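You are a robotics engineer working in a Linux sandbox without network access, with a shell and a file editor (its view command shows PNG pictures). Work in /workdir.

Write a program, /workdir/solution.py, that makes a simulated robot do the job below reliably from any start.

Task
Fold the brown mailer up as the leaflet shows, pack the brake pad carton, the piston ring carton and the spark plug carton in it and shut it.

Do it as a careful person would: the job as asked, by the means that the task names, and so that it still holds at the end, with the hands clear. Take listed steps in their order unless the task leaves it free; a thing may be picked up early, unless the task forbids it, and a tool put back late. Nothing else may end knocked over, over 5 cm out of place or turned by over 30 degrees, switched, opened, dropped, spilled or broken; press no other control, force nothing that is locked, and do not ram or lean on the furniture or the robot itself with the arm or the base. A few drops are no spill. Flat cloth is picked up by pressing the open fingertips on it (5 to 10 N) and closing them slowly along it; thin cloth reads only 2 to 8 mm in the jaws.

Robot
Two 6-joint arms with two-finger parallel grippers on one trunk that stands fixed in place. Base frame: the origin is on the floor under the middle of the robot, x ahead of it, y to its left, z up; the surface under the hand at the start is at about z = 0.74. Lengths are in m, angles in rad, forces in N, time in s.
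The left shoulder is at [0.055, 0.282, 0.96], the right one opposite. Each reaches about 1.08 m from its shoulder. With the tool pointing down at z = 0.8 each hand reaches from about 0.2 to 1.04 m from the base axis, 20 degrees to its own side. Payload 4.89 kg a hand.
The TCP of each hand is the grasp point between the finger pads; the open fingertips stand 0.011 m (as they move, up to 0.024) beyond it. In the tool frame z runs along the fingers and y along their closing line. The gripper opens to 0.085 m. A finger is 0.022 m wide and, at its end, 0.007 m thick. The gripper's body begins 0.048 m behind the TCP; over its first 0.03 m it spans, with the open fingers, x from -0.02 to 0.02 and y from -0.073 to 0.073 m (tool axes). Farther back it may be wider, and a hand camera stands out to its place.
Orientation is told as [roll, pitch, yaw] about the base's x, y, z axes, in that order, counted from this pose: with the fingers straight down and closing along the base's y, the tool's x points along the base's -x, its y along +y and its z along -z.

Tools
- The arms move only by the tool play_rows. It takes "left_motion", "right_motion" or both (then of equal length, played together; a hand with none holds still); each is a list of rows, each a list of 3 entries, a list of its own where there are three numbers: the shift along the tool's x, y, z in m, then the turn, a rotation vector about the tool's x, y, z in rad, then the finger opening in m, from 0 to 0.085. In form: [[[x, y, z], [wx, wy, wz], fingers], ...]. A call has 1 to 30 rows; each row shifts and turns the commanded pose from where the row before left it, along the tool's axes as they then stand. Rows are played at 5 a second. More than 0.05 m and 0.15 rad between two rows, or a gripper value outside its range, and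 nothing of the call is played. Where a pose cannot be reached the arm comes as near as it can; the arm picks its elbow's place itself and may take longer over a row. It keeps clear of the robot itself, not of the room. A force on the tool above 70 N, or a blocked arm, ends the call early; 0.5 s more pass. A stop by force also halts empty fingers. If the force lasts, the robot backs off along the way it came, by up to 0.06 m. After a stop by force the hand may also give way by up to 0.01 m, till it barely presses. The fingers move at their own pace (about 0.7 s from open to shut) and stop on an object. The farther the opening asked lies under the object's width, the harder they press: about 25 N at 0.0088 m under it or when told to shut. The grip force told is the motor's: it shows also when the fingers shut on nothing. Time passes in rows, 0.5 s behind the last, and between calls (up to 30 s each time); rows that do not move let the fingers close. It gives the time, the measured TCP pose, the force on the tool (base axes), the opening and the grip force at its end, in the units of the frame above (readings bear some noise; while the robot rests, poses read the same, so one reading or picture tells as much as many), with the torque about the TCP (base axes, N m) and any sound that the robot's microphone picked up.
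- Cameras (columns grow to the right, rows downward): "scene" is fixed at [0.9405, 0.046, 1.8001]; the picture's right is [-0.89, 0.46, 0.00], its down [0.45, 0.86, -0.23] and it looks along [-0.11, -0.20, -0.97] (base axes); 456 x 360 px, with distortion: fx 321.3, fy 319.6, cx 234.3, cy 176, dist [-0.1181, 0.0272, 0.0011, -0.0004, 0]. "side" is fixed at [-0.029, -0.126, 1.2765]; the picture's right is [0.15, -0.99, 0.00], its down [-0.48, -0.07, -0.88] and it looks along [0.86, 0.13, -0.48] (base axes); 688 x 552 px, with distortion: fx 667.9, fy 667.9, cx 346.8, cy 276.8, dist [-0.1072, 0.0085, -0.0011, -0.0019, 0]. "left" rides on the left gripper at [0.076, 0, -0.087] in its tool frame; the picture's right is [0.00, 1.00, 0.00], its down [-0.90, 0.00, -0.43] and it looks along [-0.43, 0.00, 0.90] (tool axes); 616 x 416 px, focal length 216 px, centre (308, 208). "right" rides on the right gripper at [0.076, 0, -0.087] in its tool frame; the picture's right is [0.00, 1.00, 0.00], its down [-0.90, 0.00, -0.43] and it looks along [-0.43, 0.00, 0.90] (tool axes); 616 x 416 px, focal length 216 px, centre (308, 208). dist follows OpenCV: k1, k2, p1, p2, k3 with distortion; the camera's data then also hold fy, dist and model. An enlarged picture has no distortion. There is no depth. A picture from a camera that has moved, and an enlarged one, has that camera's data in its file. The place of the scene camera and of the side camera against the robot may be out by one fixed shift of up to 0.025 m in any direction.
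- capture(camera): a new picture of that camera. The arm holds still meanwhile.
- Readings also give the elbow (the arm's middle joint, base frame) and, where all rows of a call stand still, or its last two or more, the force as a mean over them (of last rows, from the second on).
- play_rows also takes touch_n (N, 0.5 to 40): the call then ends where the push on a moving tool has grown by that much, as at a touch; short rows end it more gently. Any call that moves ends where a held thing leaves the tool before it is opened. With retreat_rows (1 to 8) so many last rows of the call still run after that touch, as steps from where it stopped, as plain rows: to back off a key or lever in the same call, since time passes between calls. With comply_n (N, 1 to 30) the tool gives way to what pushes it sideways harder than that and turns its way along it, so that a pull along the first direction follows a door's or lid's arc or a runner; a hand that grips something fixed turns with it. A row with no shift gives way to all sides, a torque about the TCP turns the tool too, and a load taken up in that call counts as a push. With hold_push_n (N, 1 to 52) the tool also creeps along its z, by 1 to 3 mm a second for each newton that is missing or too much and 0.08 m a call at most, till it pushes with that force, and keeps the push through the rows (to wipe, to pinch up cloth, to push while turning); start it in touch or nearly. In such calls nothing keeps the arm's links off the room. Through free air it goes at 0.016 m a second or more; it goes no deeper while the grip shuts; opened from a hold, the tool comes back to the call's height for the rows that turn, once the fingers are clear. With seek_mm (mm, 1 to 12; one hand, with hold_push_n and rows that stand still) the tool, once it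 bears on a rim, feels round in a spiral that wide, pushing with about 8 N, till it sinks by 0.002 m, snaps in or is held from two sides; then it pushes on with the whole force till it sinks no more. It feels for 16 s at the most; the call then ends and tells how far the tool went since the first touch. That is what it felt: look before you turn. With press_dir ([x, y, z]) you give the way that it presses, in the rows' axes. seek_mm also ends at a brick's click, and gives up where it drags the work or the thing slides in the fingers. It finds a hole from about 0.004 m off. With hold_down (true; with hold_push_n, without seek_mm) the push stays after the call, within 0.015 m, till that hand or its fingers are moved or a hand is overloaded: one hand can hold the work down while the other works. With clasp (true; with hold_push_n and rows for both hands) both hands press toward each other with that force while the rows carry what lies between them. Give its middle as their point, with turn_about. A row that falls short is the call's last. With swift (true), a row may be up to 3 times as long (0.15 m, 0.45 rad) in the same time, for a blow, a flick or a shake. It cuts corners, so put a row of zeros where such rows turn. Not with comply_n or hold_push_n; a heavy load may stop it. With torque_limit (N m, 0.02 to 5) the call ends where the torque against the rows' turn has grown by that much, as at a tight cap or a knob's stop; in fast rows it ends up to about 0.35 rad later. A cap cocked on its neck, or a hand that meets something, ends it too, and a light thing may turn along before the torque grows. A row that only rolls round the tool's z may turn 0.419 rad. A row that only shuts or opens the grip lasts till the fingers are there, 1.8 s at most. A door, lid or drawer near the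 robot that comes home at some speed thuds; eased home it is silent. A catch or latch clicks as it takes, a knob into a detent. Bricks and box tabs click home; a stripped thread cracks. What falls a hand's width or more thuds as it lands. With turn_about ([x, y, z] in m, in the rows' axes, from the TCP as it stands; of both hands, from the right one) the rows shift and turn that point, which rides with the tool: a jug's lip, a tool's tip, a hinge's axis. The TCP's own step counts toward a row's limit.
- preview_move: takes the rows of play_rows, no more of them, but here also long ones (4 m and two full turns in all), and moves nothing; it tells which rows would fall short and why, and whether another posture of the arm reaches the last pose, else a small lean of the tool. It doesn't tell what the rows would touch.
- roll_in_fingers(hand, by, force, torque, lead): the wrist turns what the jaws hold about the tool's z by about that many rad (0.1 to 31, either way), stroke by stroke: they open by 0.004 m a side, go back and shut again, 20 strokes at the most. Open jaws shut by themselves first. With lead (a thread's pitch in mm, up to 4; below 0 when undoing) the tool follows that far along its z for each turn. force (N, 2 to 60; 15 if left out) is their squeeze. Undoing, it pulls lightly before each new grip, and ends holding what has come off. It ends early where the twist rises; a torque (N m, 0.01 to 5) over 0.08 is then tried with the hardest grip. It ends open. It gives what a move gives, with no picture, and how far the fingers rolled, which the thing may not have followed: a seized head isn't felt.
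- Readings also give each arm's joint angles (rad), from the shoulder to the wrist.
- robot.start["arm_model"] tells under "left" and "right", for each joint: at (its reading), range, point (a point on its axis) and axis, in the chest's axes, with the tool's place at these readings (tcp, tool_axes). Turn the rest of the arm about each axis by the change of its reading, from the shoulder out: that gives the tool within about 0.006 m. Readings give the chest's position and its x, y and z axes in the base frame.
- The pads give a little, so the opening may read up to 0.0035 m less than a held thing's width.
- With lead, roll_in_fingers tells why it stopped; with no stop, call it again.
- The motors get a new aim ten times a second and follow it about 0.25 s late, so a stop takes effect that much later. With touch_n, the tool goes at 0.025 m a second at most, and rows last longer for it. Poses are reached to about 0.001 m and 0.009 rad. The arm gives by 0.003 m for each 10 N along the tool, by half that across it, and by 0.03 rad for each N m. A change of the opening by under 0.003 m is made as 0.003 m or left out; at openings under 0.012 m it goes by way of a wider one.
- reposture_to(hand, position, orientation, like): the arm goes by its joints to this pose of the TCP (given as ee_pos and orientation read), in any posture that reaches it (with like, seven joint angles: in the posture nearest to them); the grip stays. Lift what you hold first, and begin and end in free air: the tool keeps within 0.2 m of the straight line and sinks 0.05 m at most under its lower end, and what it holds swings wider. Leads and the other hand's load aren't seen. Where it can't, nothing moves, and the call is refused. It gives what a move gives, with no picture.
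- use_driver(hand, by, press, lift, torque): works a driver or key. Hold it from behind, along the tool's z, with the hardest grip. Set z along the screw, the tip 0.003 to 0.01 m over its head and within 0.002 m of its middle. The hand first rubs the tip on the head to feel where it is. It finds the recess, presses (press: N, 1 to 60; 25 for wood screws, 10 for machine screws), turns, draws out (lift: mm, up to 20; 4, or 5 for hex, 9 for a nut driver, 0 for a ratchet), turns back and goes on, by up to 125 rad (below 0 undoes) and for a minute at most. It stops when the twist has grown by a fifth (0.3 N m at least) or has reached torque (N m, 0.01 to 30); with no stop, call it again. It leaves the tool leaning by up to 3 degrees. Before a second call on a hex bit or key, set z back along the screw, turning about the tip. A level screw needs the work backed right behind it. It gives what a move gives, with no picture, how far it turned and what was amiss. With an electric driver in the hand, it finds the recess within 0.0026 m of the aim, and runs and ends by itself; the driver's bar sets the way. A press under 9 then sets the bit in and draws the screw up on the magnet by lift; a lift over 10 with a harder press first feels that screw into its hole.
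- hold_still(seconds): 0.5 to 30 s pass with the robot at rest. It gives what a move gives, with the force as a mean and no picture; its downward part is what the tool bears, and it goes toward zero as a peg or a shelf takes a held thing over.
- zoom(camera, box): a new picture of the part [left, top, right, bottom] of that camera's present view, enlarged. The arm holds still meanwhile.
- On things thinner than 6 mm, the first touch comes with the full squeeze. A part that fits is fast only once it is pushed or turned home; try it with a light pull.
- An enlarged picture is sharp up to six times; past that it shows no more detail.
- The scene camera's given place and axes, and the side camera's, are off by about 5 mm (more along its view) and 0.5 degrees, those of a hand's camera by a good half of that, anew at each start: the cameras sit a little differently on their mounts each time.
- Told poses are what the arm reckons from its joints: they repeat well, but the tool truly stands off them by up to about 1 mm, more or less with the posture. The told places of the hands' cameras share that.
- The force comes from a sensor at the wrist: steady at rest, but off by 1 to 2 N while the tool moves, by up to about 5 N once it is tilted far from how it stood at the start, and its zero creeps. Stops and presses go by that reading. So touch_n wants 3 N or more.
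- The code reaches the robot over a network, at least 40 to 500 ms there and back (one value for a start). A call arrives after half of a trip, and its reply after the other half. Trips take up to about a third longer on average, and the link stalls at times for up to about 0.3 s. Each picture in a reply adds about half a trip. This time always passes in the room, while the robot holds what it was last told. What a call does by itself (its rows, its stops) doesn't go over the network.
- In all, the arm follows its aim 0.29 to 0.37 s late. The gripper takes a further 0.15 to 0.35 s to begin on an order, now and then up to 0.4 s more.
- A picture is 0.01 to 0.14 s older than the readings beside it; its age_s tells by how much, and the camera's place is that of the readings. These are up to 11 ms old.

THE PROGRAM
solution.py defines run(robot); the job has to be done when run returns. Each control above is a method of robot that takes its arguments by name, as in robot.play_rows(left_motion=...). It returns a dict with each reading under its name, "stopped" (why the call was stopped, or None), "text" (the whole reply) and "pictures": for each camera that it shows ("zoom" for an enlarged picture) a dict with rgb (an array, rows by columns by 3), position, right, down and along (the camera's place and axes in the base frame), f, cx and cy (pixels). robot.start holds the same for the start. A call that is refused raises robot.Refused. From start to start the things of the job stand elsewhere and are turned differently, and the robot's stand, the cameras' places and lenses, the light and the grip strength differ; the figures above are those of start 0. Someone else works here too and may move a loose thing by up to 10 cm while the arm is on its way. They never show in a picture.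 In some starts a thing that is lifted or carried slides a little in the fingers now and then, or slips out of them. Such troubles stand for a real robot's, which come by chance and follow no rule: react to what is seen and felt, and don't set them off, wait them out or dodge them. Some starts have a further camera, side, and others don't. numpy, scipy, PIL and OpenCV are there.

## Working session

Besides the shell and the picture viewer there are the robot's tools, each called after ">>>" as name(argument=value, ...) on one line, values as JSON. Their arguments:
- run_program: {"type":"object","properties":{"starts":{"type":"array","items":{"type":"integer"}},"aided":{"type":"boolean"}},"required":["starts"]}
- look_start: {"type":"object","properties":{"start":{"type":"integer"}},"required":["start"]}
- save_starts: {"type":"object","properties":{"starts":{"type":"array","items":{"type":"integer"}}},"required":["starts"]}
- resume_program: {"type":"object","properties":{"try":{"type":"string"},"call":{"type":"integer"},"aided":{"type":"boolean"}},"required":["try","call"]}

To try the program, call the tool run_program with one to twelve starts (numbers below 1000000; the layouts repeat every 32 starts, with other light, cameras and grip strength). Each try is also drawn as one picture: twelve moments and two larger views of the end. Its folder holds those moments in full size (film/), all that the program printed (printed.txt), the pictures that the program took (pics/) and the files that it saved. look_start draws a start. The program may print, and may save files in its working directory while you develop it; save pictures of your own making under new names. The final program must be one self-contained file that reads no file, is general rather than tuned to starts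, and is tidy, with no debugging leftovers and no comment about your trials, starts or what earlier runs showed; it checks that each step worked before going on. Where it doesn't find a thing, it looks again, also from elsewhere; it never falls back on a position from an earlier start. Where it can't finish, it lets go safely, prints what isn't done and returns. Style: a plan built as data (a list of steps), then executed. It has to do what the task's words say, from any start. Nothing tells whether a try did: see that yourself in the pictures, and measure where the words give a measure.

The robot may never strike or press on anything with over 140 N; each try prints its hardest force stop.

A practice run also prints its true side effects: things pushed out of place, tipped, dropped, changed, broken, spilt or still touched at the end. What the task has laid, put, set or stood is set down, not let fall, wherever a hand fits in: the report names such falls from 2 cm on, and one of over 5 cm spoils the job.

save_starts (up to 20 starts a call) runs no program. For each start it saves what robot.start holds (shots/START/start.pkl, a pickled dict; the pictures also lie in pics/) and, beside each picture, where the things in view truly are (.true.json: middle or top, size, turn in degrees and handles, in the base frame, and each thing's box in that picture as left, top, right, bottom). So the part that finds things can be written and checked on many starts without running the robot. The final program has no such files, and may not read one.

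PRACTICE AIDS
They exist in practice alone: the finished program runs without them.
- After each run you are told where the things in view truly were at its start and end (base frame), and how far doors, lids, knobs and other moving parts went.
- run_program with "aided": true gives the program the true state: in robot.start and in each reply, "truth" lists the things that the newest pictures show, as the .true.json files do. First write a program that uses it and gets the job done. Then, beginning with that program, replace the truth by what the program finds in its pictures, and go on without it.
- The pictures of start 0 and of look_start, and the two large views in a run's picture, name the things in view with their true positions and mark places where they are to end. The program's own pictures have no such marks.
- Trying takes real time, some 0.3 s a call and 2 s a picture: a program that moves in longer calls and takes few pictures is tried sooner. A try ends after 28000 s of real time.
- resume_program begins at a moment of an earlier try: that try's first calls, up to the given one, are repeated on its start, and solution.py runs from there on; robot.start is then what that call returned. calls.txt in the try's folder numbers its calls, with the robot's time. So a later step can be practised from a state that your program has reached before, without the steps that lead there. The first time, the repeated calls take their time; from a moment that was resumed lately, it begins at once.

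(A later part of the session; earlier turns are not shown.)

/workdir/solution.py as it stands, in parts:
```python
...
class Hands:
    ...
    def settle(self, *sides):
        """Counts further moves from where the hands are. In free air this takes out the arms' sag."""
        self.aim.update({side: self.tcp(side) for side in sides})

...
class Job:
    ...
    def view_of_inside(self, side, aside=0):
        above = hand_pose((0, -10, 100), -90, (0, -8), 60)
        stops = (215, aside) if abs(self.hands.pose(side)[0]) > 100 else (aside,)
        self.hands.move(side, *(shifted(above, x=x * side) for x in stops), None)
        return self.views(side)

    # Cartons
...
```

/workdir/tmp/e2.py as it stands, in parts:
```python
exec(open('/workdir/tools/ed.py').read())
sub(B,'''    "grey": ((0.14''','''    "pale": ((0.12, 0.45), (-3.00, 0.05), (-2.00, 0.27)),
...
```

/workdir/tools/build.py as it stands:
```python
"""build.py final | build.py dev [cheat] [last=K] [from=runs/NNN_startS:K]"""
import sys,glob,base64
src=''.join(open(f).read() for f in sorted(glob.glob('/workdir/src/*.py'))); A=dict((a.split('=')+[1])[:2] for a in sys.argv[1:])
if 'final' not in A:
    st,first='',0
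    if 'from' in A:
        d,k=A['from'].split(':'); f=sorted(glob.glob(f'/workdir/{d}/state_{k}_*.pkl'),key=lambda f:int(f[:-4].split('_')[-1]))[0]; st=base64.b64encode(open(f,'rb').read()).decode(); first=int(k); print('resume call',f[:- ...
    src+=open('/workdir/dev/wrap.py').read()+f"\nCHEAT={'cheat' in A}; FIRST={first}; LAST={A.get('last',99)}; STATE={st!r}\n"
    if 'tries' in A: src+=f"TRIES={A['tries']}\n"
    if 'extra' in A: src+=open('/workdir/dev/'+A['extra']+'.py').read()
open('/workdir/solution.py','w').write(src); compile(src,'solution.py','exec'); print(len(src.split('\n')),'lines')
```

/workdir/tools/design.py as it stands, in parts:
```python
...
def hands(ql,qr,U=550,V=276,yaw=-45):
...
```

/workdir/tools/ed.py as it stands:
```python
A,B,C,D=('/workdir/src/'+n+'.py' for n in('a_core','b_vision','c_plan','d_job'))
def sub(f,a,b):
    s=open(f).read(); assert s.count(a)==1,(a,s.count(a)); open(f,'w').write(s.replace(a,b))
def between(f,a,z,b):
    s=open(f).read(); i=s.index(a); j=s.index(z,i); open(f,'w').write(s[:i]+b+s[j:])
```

```bash
cd /workdir && python3 - <<'E'
exec(open('/workdir/tools/ed.py').read())
sub(D,'''for x in stops), None)
''','''for x in stops), None)
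        self.hands.settle(side)
''')
E
python3 tools/build.py final; awk 'length>120' solution.py; grep -n -i "truth\|pickle\|open(" solution.py; rm -rf src_078; cp -r src src_078; md5sum solution.py
```

```text
1655 lines
4bd3b2238c7485a74eeb9a837967bdd5  solution.py
```

>>> run_program(starts=[4119,4096,4126,4098,4100,4101,4102,4103,4104,4105,4106,4107])

```text
start 4119: the program ran to its end; ended at 659 s after 277 calls; force stops 0; side effects: none; picture: runs/078_start4119/film.png
truly, at the start (base frame, m): brown mailer middle [0.818, -0.208, 0.741], turned -10.0 degrees; brake pad carton middle [0.595, 0.133, 0.751], turned -74.0 degrees; brown mailer inside top [0.818, -0.204, 0.743], turned -10.0 degrees; piston ring carton middle [0.734, 0.152, 0.749], turned -159.0 degrees; spark plug carton middle [0.974, -0.409, 0.752], turned 27.0 degrees; brown mailer left front ear middle [0.685, -0.271, 0.741], turned to -0.0 degrees (shut 90.0, open 0.0); brown mailer left inner wall middle [0.636, -0.177, 0.741], turned to 0.0 degrees (shut 90.0, open 0.0); brown mailer left wall top middle [0.665, -0.182, 0.741], turned to 0.0 degrees (shut 90.0, open 0.0); brown mailer left outer wall middle [0.695, -0.187, 0.741], turned to -0.0 degrees (shut 90.0, open 0.0); brown mailer left lid wing middle [0.741, -0.022, 0.741], turned to 0.0 degrees (shut 90.0, open 0.0); brown mailer front wall middle [0.804, -0.292, 0.741], turned to 0.0 degrees (shut 90.0, open 0.0); brown mailer left back ear middle [0.713, -0.105, 0.741], turned to 0.0 degrees (shut 90.0, open 0.0); brown mailer tuck flap middle [0.859, 0.038, 0.741], turned to -0.0 degrees (shut 90.0, open 0.0); brown mailer lid middle [0.846, -0.041, 0.741], turned to -0.0 degrees (shut 90.0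, open 0.0); brown mailer right front ear middle [0.923, -0.311, 0.741], turned to -0.0 degrees (shut 90.0, open 0.0)
truly, at the end (base frame, m): brown mailer middle [0.617, -0.092, 0.741], turned -49.0 degrees; brake pad carton middle [0.585, -0.052, 0.754], turned 41.0 degrees; brown mailer inside top [0.62, -0.089, 0.743], turned -49.0 degrees; piston ring carton middle [0.653, -0.127, 0.752], turned -49.0 degrees; spark plug carton middle [0.617, -0.09, 0.755], turned 41.0 degrees; brown mailer right wall top middle [0.679, -0.164, 0.794], turned to 93.1 degrees (shut 90.0, open 0.0); brown mailer left wall top middle [0.555, -0.02, 0.794], turned to 91.0 degrees (shut 90.0, open 0.0); brown mailer right back ear middle [0.704, -0.142, 0.766], turned to 89.5 degrees (shut 90.0, open 0.0); brown mailer left back ear middle [0.579, 0.002, 0.766], turned to 89.5 degrees (shut 90.0, open 0.0); brown mailer right outer wall middle [0.681, -0.166, 0.768], turned to 89.5 degrees (shut 90.0, open 0.0); brown mailer left outer wall middle [0.552, -0.017, 0.768], turned to 89.5 degrees (shut 90.0, open 0.0); brown mailer right inner wall middle [0.677, -0.161, 0.768], turned to 86.1 degrees (shut 90.0, open 0.0); brown mailer right lid wing middle [0.673, -0.158, 0.773], turned to 91.2 degrees (shut 90.0, open 0.0); brown mailer left inner wall middle [0.557, -0.023, 0.768], turned to 88.3 degrees (shut 90.0, open 0.0); brown mailer left lid wing middle [0.56, -0.026, 0.773], turned to 90.4 degrees (shut 90.0, open 0.0); brown mailer right front ear middle [0.654, -0.186, 0.767], turned to 89.5 degrees (shut 90.0, open 0.0)
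truly, parts that move: brown mailer left front ear turns from 90 (shut) to 0 (open) degrees: -0 at the start, -1.4 to 172 on the way, 89.5 at the end; brown mailer left inner wall turns from 90 (shut) to 0 (open) degrees: 0 at the start, 0 to 110.1 on the way, 88.3 at the end; brown mailer left wall top turns from 90 (shut) to 0 (open) degrees: 0 at the start, -0.1 to 98.9 on the way, 91 at the end; brown mailer left outer wall turns from 90 (shut) to 0 (open) degrees: -0 at the start, -0 to 90.5 on the way, 89.5 at the end; brown mailer left lid wing turns from 90 (shut) to 0 (open) degrees: 0 at the start, 0 to 171.5 on the way, 90.4 at the end; brown mailer front wall turns from 90 (shut) to 0 (open) degrees: 0 at the start, -3 to 135 on the way, 89.1 at the end; brown mailer left back ear turns from 90 (shut) to 0 (open) degrees: 0 at the start, -66.8 to 163.2 on the way, 89.5 at the end; brown mailer tuck flap turns from 90 (shut) to 0 (open) degrees: -0 at the start, -0 to 115 on the way, 88.6 at the end
The mailer is folded, packed and shut.

start 4096: the program ran to its end; ended at 573 s after 283 calls; force stops 0; side effects: none; picture: runs/078_start4096/film.png
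truly, at the start (base frame, m): brown mailer middle [0.65, -0.071, 0.741], turned -64.0 degrees; brake pad carton middle [0.593, 0.181, 0.751], turned 7.0 degrees; brown mailer inside top [0.653, -0.07, 0.743], turned -64.0 degrees; piston ring carton middle [0.832, 0.18, 0.749], turned -100.0 degrees; spark plug carton middle [0.953, -0.205, 0.752], turned 57.0 degrees; brown mailer right front ear middle [0.626, -0.217, 0.741], turned to -0.0 degrees (shut 90.0, open 0.0); brown mailer right wall top middle [0.716, -0.211, 0.741], turned to 0.0 degrees (shut 90.0, open 0.0); brown mailer right outer wall middle [0.704, -0.184, 0.741], turned to -0.0 degrees (shut 90.0, open 0.0); brown mailer right inner wall middle [0.729, -0.237, 0.741], turned to 0.0 degrees (shut 90.0, open 0.0); brown mailer front wall middle [0.573, -0.108, 0.741], turned to 0.0 degrees (shut 90.0, open 0.0); brown mailer left lid wing middle [0.758, 0.098, 0.741], turned to 0.0 degrees (shut 90.0, open 0.0); brown mailer right back ear middle [0.778, -0.144, 0.741], turned to 0.0 degrees (shut 90.0, open 0.0); brown mailer left inner wall middle [0.57, 0.095, 0.741], turned to 0.0 degrees (shut 90.0, open 0.0); brown mailer left back ear middle [0.673, 0.074, 0.741], turned to 0.0 degrees (shut 90.0, open 0.0); brown mailer left wall top middle [0.583, 0.068, 0.741], turned to 0.0 degrees (shut 90.0, open 0.0); brown mailer left front ear middle [0.521, 0.001, 0.741], turned to -0.0 degrees (shut 90.0, open 0.0)
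truly, at the end (base frame, m): brown mailer middle [0.628, -0.104, 0.741], turned -49.0 degrees; brake pad carton middle [0.595, -0.061, 0.754], turned 40.0 degrees; brown mailer inside top [0.631, -0.101, 0.743], turned -49.0 degrees; piston ring carton middle [0.664, -0.142, 0.752], turned -49.0 degrees; spark plug carton middle [0.629, -0.103, 0.755], turned 41.0 degrees; brown mailer right wall top middle [0.69, -0.176, 0.794], turned to 93.2 degrees (shut 90.0, open 0.0); brown mailer left wall top middle [0.566, -0.032, 0.794], turned to 91.0 degrees (shut 90.0, open 0.0); brown mailer right back ear middle [0.714, -0.155, 0.766], turned to 89.5 degrees (shut 90.0, open 0.0); brown mailer left back ear middle [0.59, -0.01, 0.766], turned to 89.5 degrees (shut 90.0, open 0.0); brown mailer right outer wall middle [0.692, -0.179, 0.768], turned to 89.5 degrees (shut 90.0, open 0.0); brown mailer left outer wall middle [0.563, -0.029, 0.768], turned to 89.5 degrees (shut 90.0, open 0.0); brown mailer right lid wing middle [0.684, -0.17, 0.773], turned to 89.6 degrees (shut 90.0, open 0.0); brown mailer right inner wall middle [0.687, -0.173, 0.768], turned to 86.0 degrees (shut 90.0, open 0.0); brown mailer left inner wall middle [0.568, -0.034, 0.768], turned to 88.2 degrees (shut 90.0, open 0.0); brown mailer left lid wing middle [0.571, -0.038, 0.773], turned to 90.2 degrees (shut 90.0, open 0.0); brown mailer right front ear middle [0.664, -0.198, 0.767], turned to 89.5 degrees (shut 90.0, open 0.0)
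truly, parts that move: brown mailer right front ear turns from 90 (shut) to 0 (open) degrees: -0 at the start, -2.3 to 164.6 on the way, 89.5 at the end; brown mailer right wall top turns from 90 (shut) to 0 (open) degrees: 0 at the start, -0.8 to 99.1 on the way, 93.2 at the end; brown mailer right outer wall turns from 90 (shut) to 0 (open) degrees: -0 at the start, -0.1 to 90.5 on the way, 89.5 at the end; brown mailer right inner wall turns from 90 (shut) to 0 (open) degrees: 0 at the start, 0 to 109.4 on the way, 86 at the end; brown mailer front wall turns from 90 (shut) to 0 (open) degrees: 0 at the start, -3.1 to 135.5 on the way, 89.2 at the end; brown mailer left lid wing turns from 90 (shut) to 0 (open) degrees: 0 at the start, 0 to 172 on the way, 90.2 at the end; brown mailer right back ear turns from 90 (shut) to 0 (open) degrees: 0 at the start, -69.5 to 163.7 on the way, 89.5 at the end; brown mailer left inner wall turns from 90 (shut) to 0 (open) degrees: 0 at the start, 0 to 109 on the way, 88.2 at the end
The mailer is folded, packed and shut.

start 4126: the program ran to its end; ended at 648 s after 263 calls; force stops 0; side effects: none; picture: runs/078_start4126/film.png
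truly, at the start (base frame, m): brown mailer middle [0.77, -0.094, 0.742], turned -52.0 degrees; brake pad carton middle [0.623, 0.278, 0.751], turned -91.0 degrees; brown mailer inside top [0.773, -0.092, 0.743], turned -52.0 degrees; piston ring carton middle [0.845, 0.239, 0.749], turned -5.0 degrees; spark plug carton middle [1.026, -0.235, 0.752], turned -133.0 degrees; brown mailer front wall middle [0.703, -0.146, 0.741], turned to 0.0 degrees (shut 90.0, open 0.0); brown mailer right front ear middle [0.777, -0.241, 0.741], turned to -0.0 degrees (shut 90.0, open 0.0); brown mailer left front ear middle [0.63, -0.05, 0.742], turned to 0.0 degrees (shut 90.0, open 0.0); brown mailer right outer wall middle [0.846, -0.193, 0.742], turned to 0.0 degrees (shut 90.0, open 0.0); brown mailer right wall top middle [0.865, -0.217, 0.742], turned to -0.0 degrees (shut 90.0, open 0.0); brown mailer left outer wall middle [0.694, 0.005, 0.742], turned to 0.0 degrees (shut 90.0, open 0.0); brown mailer left lid wing middle [0.841, 0.094, 0.742], turned to 0.0 degrees (shut 90.0, open 0.0); brown mailer left inner wall middle [0.658, 0.052, 0.742], turned to 0.0 degrees (shut 90.0, open 0.0); brown mailer left back ear middle [0.763, 0.053, 0.742], turned to 0.0 degrees (shut 90.0, open 0.0); brown mailer right inner wall middle [0.882, -0.24, 0.742], turned to -0.0 degrees (shut 90.0, open 0.0); brown mailer left wall top middle [0.676, 0.029, 0.742], turned to -0.0 degrees (shut 90.0, open 0.0)
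truly, at the end (base frame, m): brown mailer middle [0.606, -0.015, 0.741], turned -49.0 degrees; brake pad carton middle [0.574, 0.026, 0.754], turned 41.0 degrees; brown mailer inside top [0.609, -0.012, 0.743], turned -49.0 degrees; piston ring carton middle [0.64, -0.051, 0.752], turned 41.0 degrees; spark plug carton middle [0.601, -0.003, 0.755], turned -139.0 degrees; brown mailer left wall top middle [0.543, 0.057, 0.794], turned to 91.4 degrees (shut 90.0, open 0.0); brown mailer right wall top middle [0.67, -0.086, 0.795], turned to 87.9 degrees (shut 90.0, open 0.0); brown mailer left back ear middle [0.568, 0.078, 0.766], turned to 89.5 degrees (shut 90.0, open 0.0); brown mailer right back ear middle [0.694, -0.064, 0.766], turned to 89.5 degrees (shut 90.0, open 0.0); brown mailer left outer wall middle [0.541, 0.059, 0.768], turned to 89.5 degrees (shut 90.0, open 0.0); brown mailer right outer wall middle [0.672, -0.088, 0.768], turned to 89.5 degrees (shut 90.0, open 0.0); brown mailer left inner wall middle [0.546, 0.054, 0.768], turned to 87.8 degrees (shut 90.0, open 0.0); brown mailer right inner wall middle [0.667, -0.083, 0.769], turned to 91.3 degrees (shut 90.0, open 0.0); brown mailer left lid wing middle [0.549, 0.05, 0.773], turned to 91.8 degrees (shut 90.0, open 0.0); brown mailer right lid wing middle [0.664, -0.08, 0.773], turned to 90.8 degrees (shut 90.0, open 0.0); brown mailer left front ear middle [0.518, 0.035, 0.767], turned to 89.5 degrees (shut 90.0, open 0.0)
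truly, parts that move: brown mailer front wall turns from 90 (shut) to 0 (open) degrees: 0 at the start, -3 to 135.1 on the way, 89.3 at the end; brown mailer right front ear turns from 90 (shut) to 0 (open) degrees: -0 at the start, -1.6 to 164.5 on the way, 89.5 at the end; brown mailer left front ear turns from 90 (shut) to 0 (open) degrees: 0 at the start, -1.6 to 172 on the way, 89.5 at the end; brown mailer right outer wall turns from 90 (shut) to 0 (open) degrees: 0 at the start, 0 to 90.5 on the way, 89.5 at the end; brown mailer right wall top turns from 90 (shut) to 0 (open) degrees: -0 at the start, -0.6 to 99.2 on the way, 87.9 at the end; brown mailer left outer wall turns from 90 (shut) to 0 (open) degrees: 0 at the start, 0 to 90.5 on the way, 89.5 at the end; brown mailer left lid wing turns from 90 (shut) to 0 (open) degrees: 0 at the start, 0 to 172 on the way, 91.8 at the end; brown mailer left inner wall turns from 90 (shut) to 0 (open) degrees: 0 at the start, 0 to 108.7 on the way, 87.8 at the end
The mailer is folded, packed and shut.

start 4098: the program ran to its end; ended at 616 s after 280 calls; force stops 0; side effects: none; picture: runs/078_start4098/film.png
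truly, at the start (base frame, m): brown mailer middle [0.774, -0.047, 0.741], turned 58.0 degrees; brake pad carton middle [0.746, 0.231, 0.751], turned -40.0 degrees; brown mailer inside top [0.771, -0.045, 0.743], turned 58.0 degrees; piston ring carton middle [0.534, 0.241, 0.749], turned 158.0 degrees; spark plug carton middle [0.956, -0.286, 0.752], turned 110.0 degrees; brown mailer left back ear middle [0.638, -0.104, 0.741], turned to 0.0 degrees (shut 90.0, open 0.0); brown mailer left lid wing middle [0.572, -0.045, 0.741], turned to 0.0 degrees (shut 90.0, open 0.0); brown mailer left inner wall middle [0.675, -0.203, 0.741], turned to 0.0 degrees (shut 90.0, open 0.0); brown mailer left wall top middle [0.691, -0.178, 0.741], turned to 0.0 degrees (shut 90.0, open 0.0); brown mailer left outer wall middle [0.707, -0.153, 0.741], turned to -0.0 degrees (shut 90.0, open 0.0); brown mailer lid middle [0.631, 0.044, 0.741], turned to -0.0 degrees (shut 90.0, open 0.0); brown mailer left front ear middle [0.78, -0.194, 0.741], turned to -0.0 degrees (shut 90.0, open 0.0); brown mailer back wall middle [0.702, -0.001, 0.741], turned to -0.0 degrees (shut 90.0, open 0.0); brown mailer right lid wing middle [0.686, 0.134, 0.741], turned to 0.0 degrees (shut 90.0, open 0.0); brown mailer tuck flap middle [0.563, 0.087, 0.741], turned to -0.0 degrees (shut 90.0, open 0.0); brown mailer right back ear middle [0.768, 0.1, 0.741], turned to 0.0 degrees (shut 90.0, open 0.0)
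truly, at the end (base frame, m): brown mailer middle [0.602, -0.079, 0.741], turned -46.0 degrees; brake pad carton middle [0.569, -0.043, 0.754], turned 44.0 degrees; brown mailer inside top [0.605, -0.077, 0.743], turned -46.0 degrees; piston ring carton middle [0.639, -0.114, 0.752], turned 134.0 degrees; spark plug carton middle [0.604, -0.078, 0.755], turned -136.0 degrees; brown mailer left wall top middle [0.536, -0.011, 0.794], turned to 91.0 degrees (shut 90.0, open 0.0); brown mailer right wall top middle [0.669, -0.148, 0.794], turned to 93.8 degrees (shut 90.0, open 0.0); brown mailer right back ear middle [0.692, -0.125, 0.766], turned to 89.5 degrees (shut 90.0, open 0.0); brown mailer left back ear middle [0.56, 0.011, 0.766], turned to 89.5 degrees (shut 90.0, open 0.0); brown mailer left outer wall middle [0.534, -0.009, 0.768], turned to 89.5 degrees (shut 90.0, open 0.0); brown mailer right outer wall middle [0.671, -0.15, 0.768], turned to 89.5 degrees (shut 90.0, open 0.0); brown mailer left inner wall middle [0.539, -0.014, 0.768], turned to 88.3 degrees (shut 90.0, open 0.0); brown mailer left lid wing middle [0.542, -0.017, 0.773], turned to 90.6 degrees (shut 90.0, open 0.0); brown mailer right inner wall middle [0.666, -0.145, 0.768], turned to 85.5 degrees (shut 90.0, open 0.0); brown mailer right lid wing middle [0.662, -0.142, 0.773], turned to 90.1 degrees (shut 90.0, open 0.0); brown mailer left front ear middle [0.512, -0.034, 0.767], turned to 89.5 degrees (shut 90.0, open 0.0)
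truly, parts that move: brown mailer left back ear turns from 90 (shut) to 0 (open) degrees: 0 at the start, -68.7 to 162.6 on the way, 89.5 at the end; brown mailer left lid wing turns from 90 (shut) to 0 (open) degrees: 0 at the start, 0 to 172 on the way, 90.6 at the end; brown mailer left inner wall turns from 90 (shut) to 0 (open) degrees: 0 at the start, 0 to 108.8 on the way, 88.3 at the end; brown mailer left wall top turns from 90 (shut) to 0 (open) degrees: 0 at the start, 0 to 98.6 on the way, 91 at the end; brown mailer left outer wall turns from 90 (shut) to 0 (open) degrees: -0 at the start, -0 to 90.5 on the way, 89.5 at the end; brown mailer lid turns from 90 (shut) to 0 (open) degrees: -0 at the start, -6.8 to 91.1 on the way, 91 at the end; brown mailer left front ear turns from 90 (shut) to 0 (open) degrees: -0 at the start, -1.9 to 172 on the way, 89.5 at the end; brown mailer back wall turns from 90 (shut) to 0 (open) degrees: -0 at the start, -0.3 to 160.6 on the way, 91.2 at the end
The mailer is folded, packed and shut.

start 4100: the program ran to its end; ended at 550 s after 286 calls; force stops 0; side effects: none; picture: runs/078_start4100/film.png
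truly, at the start (base frame, m): brown mailer middle [0.633, -0.188, 0.741], turned -47.0 degrees; brake pad carton middle [0.471, 0.099, 0.751], turned 166.0 degrees; brown mailer inside top [0.636, -0.185, 0.743], turned -47.0 degrees; piston ring carton middle [0.753, 0.129, 0.749], turned 156.0 degrees; spark plug carton middle [0.861, -0.26, 0.752], turned -55.0 degrees; brown mailer front wall middle [0.571, -0.247, 0.741], turned to 0.0 degrees (shut 90.0, open 0.0); brown mailer right front ear middle [0.655, -0.334, 0.741], turned to -0.0 degrees (shut 90.0, open 0.0); brown mailer right outer wall middle [0.719, -0.279, 0.741], turned to -0.0 degrees (shut 90.0, open 0.0); brown mailer left front ear middle [0.489, -0.158, 0.741], turned to -0.0 degrees (shut 90.0, open 0.0); brown mailer right wall top middle [0.74, -0.301, 0.741], turned to 0.0 degrees (shut 90.0, open 0.0); brown mailer right inner wall middle [0.76, -0.322, 0.741], turned to 0.0 degrees (shut 90.0, open 0.0); brown mailer left outer wall middle [0.547, -0.097, 0.741], turned to -0.0 degrees (shut 90.0, open 0.0); brown mailer right back ear middle [0.778, -0.218, 0.741], turned to 0.0 degrees (shut 90.0, open 0.0); brown mailer back wall middle [0.695, -0.129, 0.741], turned to -0.0 degrees (shut 90.0, open 0.0); brown mailer left wall top middle [0.527, -0.076, 0.741], turned to 0.0 degrees (shut 90.0, open 0.0); brown mailer left lid wing middle [0.684, 0.007, 0.741], turned to 0.0 degrees (shut 90.0, open 0.0)
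truly, at the end (base frame, m): brown mailer middle [0.61, -0.228, 0.741], turned -48.0 degrees; brown mailer inside top [0.613, -0.225, 0.743], turned -48.0 degrees; spark plug carton middle [0.611, -0.225, 0.755], turned -139.0 degrees; brown mailer right wall top middle [0.673, -0.299, 0.794], turned to 93.2 degrees (shut 90.0, open 0.0); brown mailer left wall top middle [0.547, -0.157, 0.795], turned to 90.1 degrees (shut 90.0, open 0.0); brown mailer right back ear middle [0.697, -0.277, 0.766], turned to 89.5 degrees (shut 90.0, open 0.0); brown mailer left back ear middle [0.571, -0.135, 0.766], turned to 89.5 degrees (shut 90.0, open 0.0); brown mailer right outer wall middle [0.675, -0.302, 0.768], turned to 89.5 degrees (shut 90.0, open 0.0); brown mailer left outer wall middle [0.545, -0.154, 0.768], turned to 89.5 degrees (shut 90.0, open 0.0); brown mailer right lid wing middle [0.667, -0.293, 0.773], turned to 89.3 degrees (shut 90.0, open 0.0); brown mailer right inner wall middle [0.671, -0.296, 0.768], turned to 86.0 degrees (shut 90.0, open 0.0); brown mailer left inner wall middle [0.549, -0.159, 0.768], turned to 89.2 degrees (shut 90.0, open 0.0); brown mailer left lid wing middle [0.552, -0.163, 0.773], turned to 89.5 degrees (shut 90.0, open 0.0); brown mailer right front ear middle [0.648, -0.321, 0.767], turned to 89.5 degrees (shut 90.0, open 0.0); brown mailer left front ear middle [0.522, -0.179, 0.767], turned to 89.5 degrees (shut 90.0, open 0.0); brown mailer lid middle [0.61, -0.228, 0.792], turned to 90.9 degrees (shut 90.0, open 0.0)
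truly, parts that move: brown mailer front wall turns from 90 (shut) to 0 (open) degrees: 0 at the start, -3.2 to 135.5 on the way, 89.1 at the end; brown mailer right front ear turns from 90 (shut) to 0 (open) degrees: -0 at the start, -2.1 to 165.8 on the way, 89.5 at the end; brown mailer right outer wall turns from 90 (shut) to 0 (open) degrees: -0 at the start, -0.1 to 90.5 on the way, 89.5 at the end; brown mailer left front ear turns from 90 (shut) to 0 (open) degrees: -0 at the start, -2.1 to 172 on the way, 89.5 at the end; brown mailer right wall top turns from 90 (shut) to 0 (open) degrees: 0 at the start, -0.7 to 99.1 on the way, 93.2 at the end; brown mailer right inner wall turns from 90 (shut) to 0 (open) degrees: 0 at the start, 0 to 111 on the way, 86 at the end; brown mailer left outer wall turns from 90 (shut) to 0 (open) degrees: -0 at the start, -0 to 90.5 on the way, 89.5 at the end; brown mailer right back ear turns from 90 (shut) to 0 (open) degrees: 0 at the start, -68 to 161.8 on the way, 89.5 at the end
The mailer is folded, packed and shut.

start 4101: the program ran to its end; ended at 592 s after 274 calls; force stops 0; side effects: none; picture: runs/078_start4101/film.png
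truly, at the start (base frame, m): brown mailer middle [0.751, 0.013, 0.741], turned -20.0 degrees; brake pad carton middle [0.46, 0.119, 0.751], turned 93.0 degrees; brown mailer inside top [0.752, 0.017, 0.743], turned -20.0 degrees; piston ring carton middle [0.601, 0.266, 0.749], turned 61.0 degrees; spark plug carton middle [0.884, -0.31, 0.752], turned 70.0 degrees; brown mailer front wall middle [0.721, -0.067, 0.741], turned to 0.0 degrees (shut 90.0, open 0.0); brown mailer left lid wing middle [0.711, 0.21, 0.741], turned to 0.0 degrees (shut 90.0, open 0.0); brown mailer left front ear middle [0.608, -0.024, 0.741], turned to -0.0 degrees (shut 90.0, open 0.0); brown mailer left back ear middle [0.667, 0.134, 0.741], turned to 0.0 degrees (shut 90.0, open 0.0); brown mailer right front ear middle [0.835, -0.108, 0.741], turned to -0.0 degrees (shut 90.0, open 0.0); brown mailer lid middle [0.81, 0.172, 0.741], turned to -0.0 degrees (shut 90.0, open 0.0); brown mailer tuck flap middle [0.838, 0.247, 0.741], turned to -0.0 degrees (shut 90.0, open 0.0); brown mailer back wall middle [0.781, 0.093, 0.741], turned to -0.0 degrees (shut 90.0, open 0.0); brown mailer left wall top middle [0.606, 0.067, 0.741], turned to 0.0 degrees (shut 90.0, open 0.0); brown mailer left inner wall middle [0.578, 0.077, 0.741], turned to 0.0 degrees (shut 90.0, open 0.0); brown mailer left outer wall middle [0.634, 0.056, 0.741], turned to -0.0 degrees (shut 90.0, open 0.0)
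truly, at the end (base frame, m): brown mailer middle [0.603, -0.081, 0.741], turned -48.0 degrees; brake pad carton middle [0.57, -0.037, 0.754], turned -139.0 degrees; brown mailer inside top [0.606, -0.078, 0.743], turned -48.0 degrees; piston ring carton middle [0.639, -0.115, 0.752], turned 43.0 degrees; spark plug carton middle [0.602, -0.079, 0.755], turned 43.0 degrees; brown mailer left wall top middle [0.539, -0.011, 0.794], turned to 91.2 degrees (shut 90.0, open 0.0); brown mailer right wall top middle [0.668, -0.151, 0.794], turned to 93.7 degrees (shut 90.0, open 0.0); brown mailer left back ear middle [0.563, 0.011, 0.766], turned to 89.5 degrees (shut 90.0, open 0.0); brown mailer right back ear middle [0.691, -0.129, 0.766], turned to 89.5 degrees (shut 90.0, open 0.0); brown mailer left outer wall middle [0.537, -0.008, 0.768], turned to 89.5 degrees (shut 90.0, open 0.0); brown mailer right outer wall middle [0.67, -0.154, 0.768], turned to 89.5 degrees (shut 90.0, open 0.0); brown mailer left inner wall middle [0.542, -0.014, 0.768], turned to 88.0 degrees (shut 90.0, open 0.0); brown mailer right inner wall middle [0.665, -0.148, 0.768], turned to 85.5 degrees (shut 90.0, open 0.0); brown mailer right lid wing middle [0.662, -0.146, 0.773], turned to 89.9 degrees (shut 90.0, open 0.0); brown mailer left lid wing middle [0.544, -0.017, 0.773], turned to 90.0 degrees (shut 90.0, open 0.0); brown mailer right front ear middle [0.643, -0.174, 0.767], turned to 89.5 degrees (shut 90.0, open 0.0)
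truly, parts that move: brown mailer front wall turns from 90 (shut) to 0 (open) degrees: 0 at the start, -3 to 134.6 on the way, 89.1 at the end; brown mailer left lid wing turns from 90 (shut) to 0 (open) degrees: 0 at the start, 0 to 172 on the way, 90 at the end; brown mailer left front ear turns from 90 (shut) to 0 (open) degrees: -0 at the start, -0.8 to 172 on the way, 89.5 at the end; brown mailer left back ear turns from 90 (shut) to 0 (open) degrees: 0 at the start, -72.8 to 162.6 on the way, 89.5 at the end; brown mailer right front ear turns from 90 (shut) to 0 (open) degrees: -0 at the start, -0.8 to 165.6 on the way, 89.5 at the end; brown mailer lid turns from 90 (shut) to 0 (open) degrees: -0 at the start, -7 to 91 on the way, 91 at the end; brown mailer tuck flap turns from 90 (shut) to 0 (open) degrees: -0 at the start, -0.4 to 109.2 on the way, 88.5 at the end; brown mailer back wall turns from 90 (shut) to 0 (open) degrees: -0 at the start, -0.2 to 161.5 on the way, 91.3 at the end
The mailer is folded, packed and shut.

start 4102: the program ran to its end; ended at 616 s after 287 calls; force stops 0; side effects: none; picture: runs/078_start4102/film.png
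truly, at the start (base frame, m): brown mailer middle [0.726, -0.133, 0.741], turned 170.0 degrees; brake pad carton middle [0.756, 0.178, 0.751], turned 97.0 degrees; brown mailer inside top [0.725, -0.137, 0.743], turned 170.0 degrees; piston ring carton middle [0.557, 0.032, 0.749], turned 37.0 degrees; spark plug carton middle [0.936, -0.385, 0.752], turned -56.0 degrees; brown mailer right lid wing middle [0.592, -0.284, 0.741], turned to 0.0 degrees (shut 90.0, open 0.0); brown mailer right back ear middle [0.592, -0.196, 0.741], turned to 0.0 degrees (shut 90.0, open 0.0); brown mailer lid middle [0.697, -0.3, 0.741], turned to -0.0 degrees (shut 90.0, open 0.0); brown mailer tuck flap middle [0.684, -0.379, 0.741], turned to -0.0 degrees (shut 90.0, open 0.0); brown mailer back wall middle [0.711, -0.217, 0.741], turned to -0.0 degrees (shut 90.0, open 0.0); brown mailer right wall top middle [0.573, -0.107, 0.741], turned to 0.0 degrees (shut 90.0, open 0.0); brown mailer right outer wall middle [0.602, -0.112, 0.741], turned to -0.0 degrees (shut 90.0, open 0.0); brown mailer right inner wall middle [0.544, -0.102, 0.741], turned to 0.0 degrees (shut 90.0, open 0.0); brown mailer right front ear middle [0.621, -0.03, 0.741], turned to -0.0 degrees (shut 90.0, open 0.0); brown mailer left lid wing middle [0.802, -0.319, 0.741], turned to 0.0 degrees (shut 90.0, open 0.0); brown mailer left back ear middle [0.831, -0.236, 0.741], turned to 0.0 degrees (shut 90.0, open 0.0)
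truly, at the end (base frame, m): brown mailer middle [0.627, -0.174, 0.741], turned -49.0 degrees; brake pad carton middle [0.595, -0.132, 0.754], turned 41.0 degrees; brown mailer inside top [0.63, -0.171, 0.743], turned -49.0 degrees; piston ring carton middle [0.663, -0.212, 0.752], turned 132.0 degrees; spark plug carton middle [0.63, -0.171, 0.755], turned -138.0 degrees; brown mailer right wall top middle [0.69, -0.245, 0.794], turned to 92.3 degrees (shut 90.0, open 0.0); brown mailer left wall top middle [0.564, -0.102, 0.795], turned to 90.5 degrees (shut 90.0, open 0.0); brown mailer left back ear middle [0.589, -0.081, 0.766], turned to 89.5 degrees (shut 90.0, open 0.0); brown mailer right back ear middle [0.714, -0.224, 0.766], turned to 89.5 degrees (shut 90.0, open 0.0); brown mailer right outer wall middle [0.692, -0.248, 0.768], turned to 89.5 degrees (shut 90.0, open 0.0); brown mailer left outer wall middle [0.562, -0.1, 0.768], turned to 89.5 degrees (shut 90.0, open 0.0); brown mailer right inner wall middle [0.687, -0.242, 0.768], turned to 86.9 degrees (shut 90.0, open 0.0); brown mailer left inner wall middle [0.567, -0.105, 0.768], turned to 88.7 degrees (shut 90.0, open 0.0); brown mailer right lid wing middle [0.684, -0.239, 0.773], turned to 90.3 degrees (shut 90.0, open 0.0); brown mailer left lid wing middle [0.569, -0.109, 0.773], turned to 90.2 degrees (shut 90.0, open 0.0); brown mailer right front ear middle [0.664, -0.267, 0.767], turned to 89.5 degrees (shut 90.0, open 0.0)
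truly, parts that move: brown mailer right lid wing turns from 90 (shut) to 0 (open) degrees: 0 at the start, 0 to 172 on the way, 90.3 at the end; brown mailer right back ear turns from 90 (shut) to 0 (open) degrees: 0 at the start, -72.4 to 161.2 on the way, 89.5 at the end; brown mailer lid turns from 90 (shut) to 0 (open) degrees: -0 at the start, -6.9 to 91 on the way, 91 at the end; brown mailer tuck flap turns from 90 (shut) to 0 (open) degrees: -0 at the start, -0 to 116 on the way, 88.5 at the end; brown mailer back wall turns from 90 (shut) to 0 (open) degrees: -0 at the start, -0.3 to 161.4 on the way, 91.3 at the end; brown mailer right wall top turns from 90 (shut) to 0 (open) degrees: 0 at the start, -0.9 to 99.2 on the way, 92.3 at the end; brown mailer right outer wall turns from 90 (shut) to 0 (open) degrees: -0 at the start, -0.1 to 90.5 on the way, 89.5 at the end; brown mailer right inner wall turns from 90 (shut) to 0 (open) degrees: 0 at the start, 0 to 106.9 on the way, 86.9 at the end
The mailer is folded, packed and shut.

start 4103: the program ran to its end; ended at 569 s after 261 calls; force stops 0; side effects: none; picture: runs/078_start4103/film.png
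truly, at the start (base frame, m): brown mailer middle [0.699, -0.082, 0.741], turned -72.0 degrees; brake pad carton middle [0.614, 0.165, 0.751], turned 52.0 degrees; brown mailer inside top [0.702, -0.081, 0.743], turned -72.0 degrees; piston ring carton middle [0.495, 0.078, 0.749], turned 75.0 degrees; spark plug carton middle [0.94, -0.378, 0.752], turned -3.0 degrees; brown mailer right inner wall middle [0.757, -0.257, 0.741], turned to 0.0 degrees (shut 90.0, open 0.0); brown mailer right front ear middle [0.657, -0.224, 0.741], turned to -0.0 degrees (shut 90.0, open 0.0); brown mailer left inner wall middle [0.64, 0.092, 0.741], turned to 0.0 degrees (shut 90.0, open 0.0); brown mailer right wall top middle [0.748, -0.229, 0.741], turned to 0.0 degrees (shut 90.0, open 0.0); brown mailer left wall top middle [0.65, 0.065, 0.741], turned to 0.0 degrees (shut 90.0, open 0.0); brown mailer left front ear middle [0.58, 0.006, 0.741], turned to -0.0 degrees (shut 90.0, open 0.0); brown mailer left outer wall middle [0.659, 0.036, 0.741], turned to -0.0 degrees (shut 90.0, open 0.0); brown mailer right outer wall middle [0.738, -0.201, 0.741], turned to -0.0 degrees (shut 90.0, open 0.0); brown mailer left back ear middle [0.74, 0.059, 0.741], turned to 0.0 degrees (shut 90.0, open 0.0); brown mailer right back ear middle [0.817, -0.17, 0.741], turned to 0.0 degrees (shut 90.0, open 0.0); brown mailer front wall middle [0.618, -0.109, 0.741], turned to 0.0 degrees (shut 90.0, open 0.0)
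truly, at the end (base frame, m): brown mailer middle [0.625, -0.167, 0.741], turned -49.0 degrees; brake pad carton middle [0.593, -0.127, 0.754], turned -139.0 degrees; piston ring carton middle [0.661, -0.203, 0.752], turned 132.0 degrees; spark plug carton middle [0.627, -0.165, 0.755], turned 41.0 degrees; brown mailer right wall top middle [0.688, -0.239, 0.794], turned to 92.0 degrees (shut 90.0, open 0.0); brown mailer left wall top middle [0.563, -0.095, 0.794], turned to 90.6 degrees (shut 90.0, open 0.0); brown mailer right back ear middle [0.712, -0.218, 0.766], turned to 89.5 degrees (shut 90.0, open 0.0); brown mailer left back ear middle [0.587, -0.074, 0.766], turned to 89.5 degrees (shut 90.0, open 0.0); brown mailer right outer wall middle [0.69, -0.242, 0.768], turned to 89.5 degrees (shut 90.0, open 0.0); brown mailer left outer wall middle [0.561, -0.093, 0.768], turned to 89.5 degrees (shut 90.0, open 0.0); brown mailer right inner wall middle [0.685, -0.236, 0.768], turned to 87.3 degrees (shut 90.0, open 0.0); brown mailer right lid wing middle [0.682, -0.233, 0.773], turned to 90.5 degrees (shut 90.0, open 0.0); brown mailer left inner wall middle [0.565, -0.098, 0.768], turned to 88.6 degrees (shut 90.0, open 0.0); brown mailer left lid wing middle [0.568, -0.102, 0.773], turned to 90.1 degrees (shut 90.0, open 0.0); brown mailer left front ear middle [0.538, -0.117, 0.767], turned to 89.5 degrees (shut 90.0, open 0.0); brown mailer lid middle [0.626, -0.167, 0.792], turned to 91.0 degrees (shut 90.0, open 0.0)
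truly, parts that move: brown mailer right inner wall turns from 90 (shut) to 0 (open) degrees: 0 at the start, 0 to 106.5 on the way, 87.3 at the end; brown mailer right front ear turns from 90 (shut) to 0 (open) degrees: -0 at the start, -1.5 to 163.1 on the way, 89.5 at the end; brown mailer left inner wall turns from 90 (shut) to 0 (open) degrees: 0 at the start, 0 to 108.2 on the way, 88.6 at the end; brown mailer right wall top turns from 90 (shut) to 0 (open) degrees: 0 at the start, -0.6 to 99.2 on the way, 92 at the end; brown mailer left wall top turns from 90 (shut) to 0 (open) degrees: 0 at the start, 0 to 96.6 on the way, 90.6 at the end; brown mailer left front ear turns from 90 (shut) to 0 (open) degrees: -0 at the start, -1.5 to 172 on the way, 89.5 at the end; brown mailer left outer wall turns from 90 (shut) to 0 (open) degrees: -0 at the start, -0 to 90.5 on the way, 89.5 at the end; brown mailer right outer wall turns from 90 (shut) to 0 (open) degrees: -0 at the start, -0.1 to 90.5 on the way, 89.5 at the end
The mailer is folded, packed and shut.

start 4104: the program ran to its end; ended at 561 s after 274 calls; force stops 0; side effects: none; picture: runs/078_start4104/film.png
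truly, at the start (base frame, m): brown mailer middle [0.772, -0.046, 0.741], turned -52.0 degrees; brake pad carton middle [0.514, 0.053, 0.751], turned -70.0 degrees; brown mailer inside top [0.775, -0.044, 0.743], turned -52.0 degrees; piston ring carton middle [0.726, 0.224, 0.749], turned 88.0 degrees; spark plug carton middle [0.99, -0.378, 0.752], turned 117.0 degrees; brown mailer front wall middle [0.705, -0.099, 0.741], turned to 0.0 degrees (shut 90.0, open 0.0); brown mailer right front ear middle [0.781, -0.193, 0.741], turned to -0.0 degrees (shut 90.0, open 0.0); brown mailer left inner wall middle [0.658, 0.098, 0.741], turned to 0.0 degrees (shut 90.0, open 0.0); brown mailer left front ear middle [0.631, -0.004, 0.741], turned to -0.0 degrees (shut 90.0, open 0.0); brown mailer left wall top middle [0.676, 0.075, 0.741], turned to 0.0 degrees (shut 90.0, open 0.0); brown mailer left outer wall middle [0.695, 0.052, 0.741], turned to -0.0 degrees (shut 90.0, open 0.0); brown mailer left back ear middle [0.763, 0.101, 0.741], turned to 0.0 degrees (shut 90.0, open 0.0); brown mailer right outer wall middle [0.85, -0.144, 0.741], turned to -0.0 degrees (shut 90.0, open 0.0); brown mailer right wall top middle [0.868, -0.168, 0.741], turned to 0.0 degrees (shut 90.0, open 0.0); brown mailer right inner wall middle [0.887, -0.191, 0.741], turned to 0.0 degrees (shut 90.0, open 0.0); brown mailer left lid wing middle [0.841, 0.143, 0.741], turned to 0.0 degrees (shut 90.0, open 0.0)
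truly, at the end (base frame, m): brown mailer middle [0.601, -0.08, 0.741], turned -49.0 degrees; brake pad carton middle [0.571, -0.039, 0.754], turned 40.0 degrees; brown mailer inside top [0.604, -0.077, 0.743], turned -49.0 degrees; piston ring carton middle [0.634, -0.116, 0.752], turned 131.0 degrees; spark plug carton middle [0.602, -0.077, 0.755], turned -139.0 degrees; brown mailer right wall top middle [0.663, -0.152, 0.794], turned to 93.9 degrees (shut 90.0, open 0.0); brown mailer left wall top middle [0.538, -0.008, 0.794], turned to 91.3 degrees (shut 90.0, open 0.0); brown mailer right back ear middle [0.688, -0.13, 0.766], turned to 89.5 degrees (shut 90.0, open 0.0); brown mailer left back ear middle [0.563, 0.014, 0.766], turned to 89.5 degrees (shut 90.0, open 0.0); brown mailer right outer wall middle [0.665, -0.154, 0.768], turned to 89.5 degrees (shut 90.0, open 0.0); brown mailer left outer wall middle [0.536, -0.005, 0.768], turned to 89.5 degrees (shut 90.0, open 0.0); brown mailer right lid wing middle [0.657, -0.146, 0.773], turned to 89.9 degrees (shut 90.0, open 0.0); brown mailer right inner wall middle [0.661, -0.149, 0.768], turned to 85.3 degrees (shut 90.0, open 0.0); brown mailer left lid wing middle [0.543, -0.014, 0.773], turned to 88.8 degrees (shut 90.0, open 0.0); brown mailer left inner wall middle [0.541, -0.01, 0.768], turned to 87.9 degrees (shut 90.0, open 0.0); brown mailer right front ear middle [0.638, -0.173, 0.767], turned to 89.5 degrees (shut 90.0, open 0.0)
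truly, parts that move: brown mailer front wall turns from 90 (shut) to 0 (open) degrees: 0 at the start, -3.2 to 135.5 on the way, 89.2 at the end; brown mailer right front ear turns from 90 (shut) to 0 (open) degrees: -0 at the start, -2.1 to 165.5 on the way, 89.5 at the end; brown mailer left inner wall turns from 90 (shut) to 0 (open) degrees: 0 at the start, 0 to 108.3 on the way, 87.9 at the end; brown mailer left front ear turns from 90 (shut) to 0 (open) degrees: -0 at the start, -2.1 to 172 on the way, 89.5 at the end; brown mailer left wall top turns from 90 (shut) to 0 (open) degrees: 0 at the start, -0.1 to 97.5 on the way, 91.3 at the end; brown mailer left outer wall turns from 90 (shut) to 0 (open) degrees: -0 at the start, -0.1 to 90.5 on the way, 89.5 at the end; brown mailer left back ear turns from 90 (shut) to 0 (open) degrees: 0 at the start, -66.5 to 163.8 on the way, 89.5 at the end; brown mailer right outer wall turns from 90 (shut) to 0 (open) degrees: -0 at the start, -0.1 to 90.5 on the way, 89.5 at the end
The mailer is folded, packed and shut.

start 4105: the program ran to its end; ended at 586 s after 286 calls; force stops 0; side effects: none; picture: runs/078_start4105/film.png
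truly, at the start (base frame, m): brown mailer middle [0.774, -0.083, 0.741], turned -23.0 degrees; brake pad carton middle [0.516, 0.176, 0.751], turned -79.0 degrees; brown mailer inside top [0.776, -0.079, 0.743], turned -23.0 degrees; piston ring carton middle [0.672, 0.244, 0.749], turned -177.0 degrees; spark plug carton middle [0.943, -0.284, 0.752], turned 130.0 degrees; brown mailer front wall middle [0.741, -0.161, 0.741], turned to 0.0 degrees (shut 90.0, open 0.0); brown mailer left front ear middle [0.63, -0.114, 0.741], turned to -0.0 degrees (shut 90.0, open 0.0); brown mailer left lid wing middle [0.742, 0.116, 0.741], turned to 0.0 degrees (shut 90.0, open 0.0); brown mailer right front ear middle [0.853, -0.207, 0.741], turned to -0.0 degrees (shut 90.0, open 0.0); brown mailer left outer wall middle [0.659, -0.035, 0.741], turned to -0.0 degrees (shut 90.0, open 0.0); brown mailer left wall top middle [0.631, -0.023, 0.741], turned to 0.0 degrees (shut 90.0, open 0.0); brown mailer left back ear middle [0.695, 0.042, 0.741], turned to 0.0 degrees (shut 90.0, open 0.0); brown mailer left inner wall middle [0.604, -0.012, 0.741], turned to 0.0 degrees (shut 90.0, open 0.0); brown mailer tuck flap middle [0.87, 0.148, 0.741], turned to -0.0 degrees (shut 90.0, open 0.0); brown mailer right outer wall middle [0.889, -0.131, 0.741], turned to -0.0 degrees (shut 90.0, open 0.0); brown mailer lid middle [0.839, 0.074, 0.741], turned to -0.0 degrees (shut 90.0, open 0.0)
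truly, at the end (base frame, m): brown mailer middle [0.601, -0.084, 0.741], turned -50.0 degrees; brake pad carton middle [0.57, -0.042, 0.754], turned 40.0 degrees; brown mailer inside top [0.604, -0.081, 0.743], turned -50.0 degrees; spark plug carton middle [0.602, -0.08, 0.755], turned -140.0 degrees; brown mailer right wall top middle [0.662, -0.156, 0.795], turned to 89.3 degrees (shut 90.0, open 0.0); brown mailer left wall top middle [0.539, -0.011, 0.795], turned to 88.5 degrees (shut 90.0, open 0.0); brown mailer right back ear middle [0.687, -0.135, 0.766], turned to 89.5 degrees (shut 90.0, open 0.0); brown mailer left back ear middle [0.564, 0.01, 0.766], turned to 89.5 degrees (shut 90.0, open 0.0); brown mailer right outer wall middle [0.664, -0.159, 0.768], turned to 89.5 degrees (shut 90.0, open 0.0); brown mailer left outer wall middle [0.537, -0.008, 0.768], turned to 89.5 degrees (shut 90.0, open 0.0); brown mailer right inner wall middle [0.66, -0.153, 0.769], turned to 89.9 degrees (shut 90.0, open 0.0); brown mailer right lid wing middle [0.657, -0.15, 0.773], turned to 89.6 degrees (shut 90.0, open 0.0); brown mailer left inner wall middle [0.542, -0.014, 0.769], turned to 90.7 degrees (shut 90.0, open 0.0); brown mailer left lid wing middle [0.544, -0.017, 0.773], turned to 90.0 degrees (shut 90.0, open 0.0); brown mailer lid middle [0.601, -0.083, 0.792], turned to 91.0 degrees (shut 90.0, open 0.0); brown mailer back wall middle [0.645, -0.046, 0.768], turned to 91.2 degrees (shut 90.0, open 0.0)
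truly, parts that move: brown mailer front wall turns from 90 (shut) to 0 (open) degrees: 0 at the start, -2.9 to 134.9 on the way, 89.2 at the end; brown mailer left front ear turns from 90 (shut) to 0 (open) degrees: -0 at the start, -1.4 to 171.2 on the way, 89.5 at the end; brown mailer left lid wing turns from 90 (shut) to 0 (open) degrees: 0 at the start, 0 to 172 on the way, 90 at the end; brown mailer right front ear turns from 90 (shut) to 0 (open) degrees: -0 at the start, -1.4 to 165.6 on the way, 89.5 at the end; brown mailer left outer wall turns from 90 (shut) to 0 (open) degrees: -0 at the start, -0 to 90.5 on the way, 89.5 at the end; brown mailer left wall top turns from 90 (shut) to 0 (open) degrees: 0 at the start, 0 to 98.6 on the way, 88.5 at the end; brown mailer left back ear turns from 90 (shut) to 0 (open) degrees: 0 at the start, -71.8 to 163.2 on the way, 89.5 at the end; brown mailer left inner wall turns from 90 (shut) to 0 (open) degrees: 0 at the start, 0 to 109.7 on the way, 90.7 at the end
The mailer is folded, packed and shut.

start 4106: the program ran to its end; ended at 506 s after 248 calls; force stops 0; side effects: none; picture: runs/078_start4106/film.png
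truly, at the start (base frame, m): brown mailer middle [0.708, -0.182, 0.741], turned -38.0 degrees; brake pad carton middle [0.749, 0.196, 0.751], turned 172.0 degrees; brown mailer inside top [0.71, -0.179, 0.743], turned -38.0 degrees; piston ring carton middle [0.695, 0.091, 0.749], turned 23.0 degrees; spark plug carton middle [0.952, -0.235, 0.752], turned -48.0 degrees; brown mailer front wall middle [0.655, -0.249, 0.741], turned to 0.0 degrees (shut 90.0, open 0.0); brown mailer left front ear middle [0.561, -0.174, 0.741], turned to -0.0 degrees (shut 90.0, open 0.0); brown mailer left lid wing middle [0.73, 0.018, 0.741], turned to 0.0 degrees (shut 90.0, open 0.0); brown mailer left back ear middle [0.665, -0.041, 0.741], turned to 0.0 degrees (shut 90.0, open 0.0); brown mailer left inner wall middle [0.563, -0.068, 0.741], turned to 0.0 degrees (shut 90.0, open 0.0); brown mailer left wall top middle [0.586, -0.086, 0.741], turned to 0.0 degrees (shut 90.0, open 0.0); brown mailer left outer wall middle [0.61, -0.105, 0.741], turned to -0.0 degrees (shut 90.0, open 0.0); brown mailer right front ear middle [0.751, -0.323, 0.741], turned to -0.0 degrees (shut 90.0, open 0.0); brown mailer right outer wall middle [0.806, -0.26, 0.741], turned to -0.0 degrees (shut 90.0, open 0.0); brown mailer lid middle [0.813, -0.049, 0.741], turned to -0.0 degrees (shut 90.0, open 0.0); brown mailer back wall middle [0.761, -0.115, 0.741], turned to -0.0 degrees (shut 90.0, open 0.0)
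truly, at the end (base frame, m): brown mailer middle [0.621, -0.243, 0.741], turned -49.0 degrees; brake pad carton middle [0.59, -0.203, 0.754], turned -139.0 degrees; brown mailer inside top [0.624, -0.24, 0.743], turned -49.0 degrees; piston ring carton middle [0.656, -0.28, 0.752], turned 131.0 degrees; spark plug carton middle [0.621, -0.239, 0.755], turned -138.0 degrees; brown mailer left wall top middle [0.559, -0.171, 0.795], turned to 87.7 degrees (shut 90.0, open 0.0); brown mailer right wall top middle [0.683, -0.315, 0.794], turned to 91.4 degrees (shut 90.0, open 0.0); brown mailer left back ear middle [0.583, -0.15, 0.766], turned to 89.5 degrees (shut 90.0, open 0.0); brown mailer right back ear middle [0.708, -0.294, 0.766], turned to 89.5 degrees (shut 90.0, open 0.0); brown mailer left outer wall middle [0.556, -0.168, 0.768], turned to 89.5 degrees (shut 90.0, open 0.0); brown mailer right outer wall middle [0.686, -0.317, 0.768], turned to 89.5 degrees (shut 90.0, open 0.0); brown mailer left inner wall middle [0.561, -0.174, 0.769], turned to 91.5 degrees (shut 90.0, open 0.0); brown mailer left lid wing middle [0.564, -0.178, 0.773], turned to 90.0 degrees (shut 90.0, open 0.0); brown mailer right inner wall middle [0.681, -0.312, 0.768], turned to 87.8 degrees (shut 90.0, open 0.0); brown mailer right lid wing middle [0.678, -0.309, 0.773], turned to 89.8 degrees (shut 90.0, open 0.0); brown mailer right front ear middle [0.658, -0.337, 0.767], turned to 89.5 degrees (shut 90.0, open 0.0)
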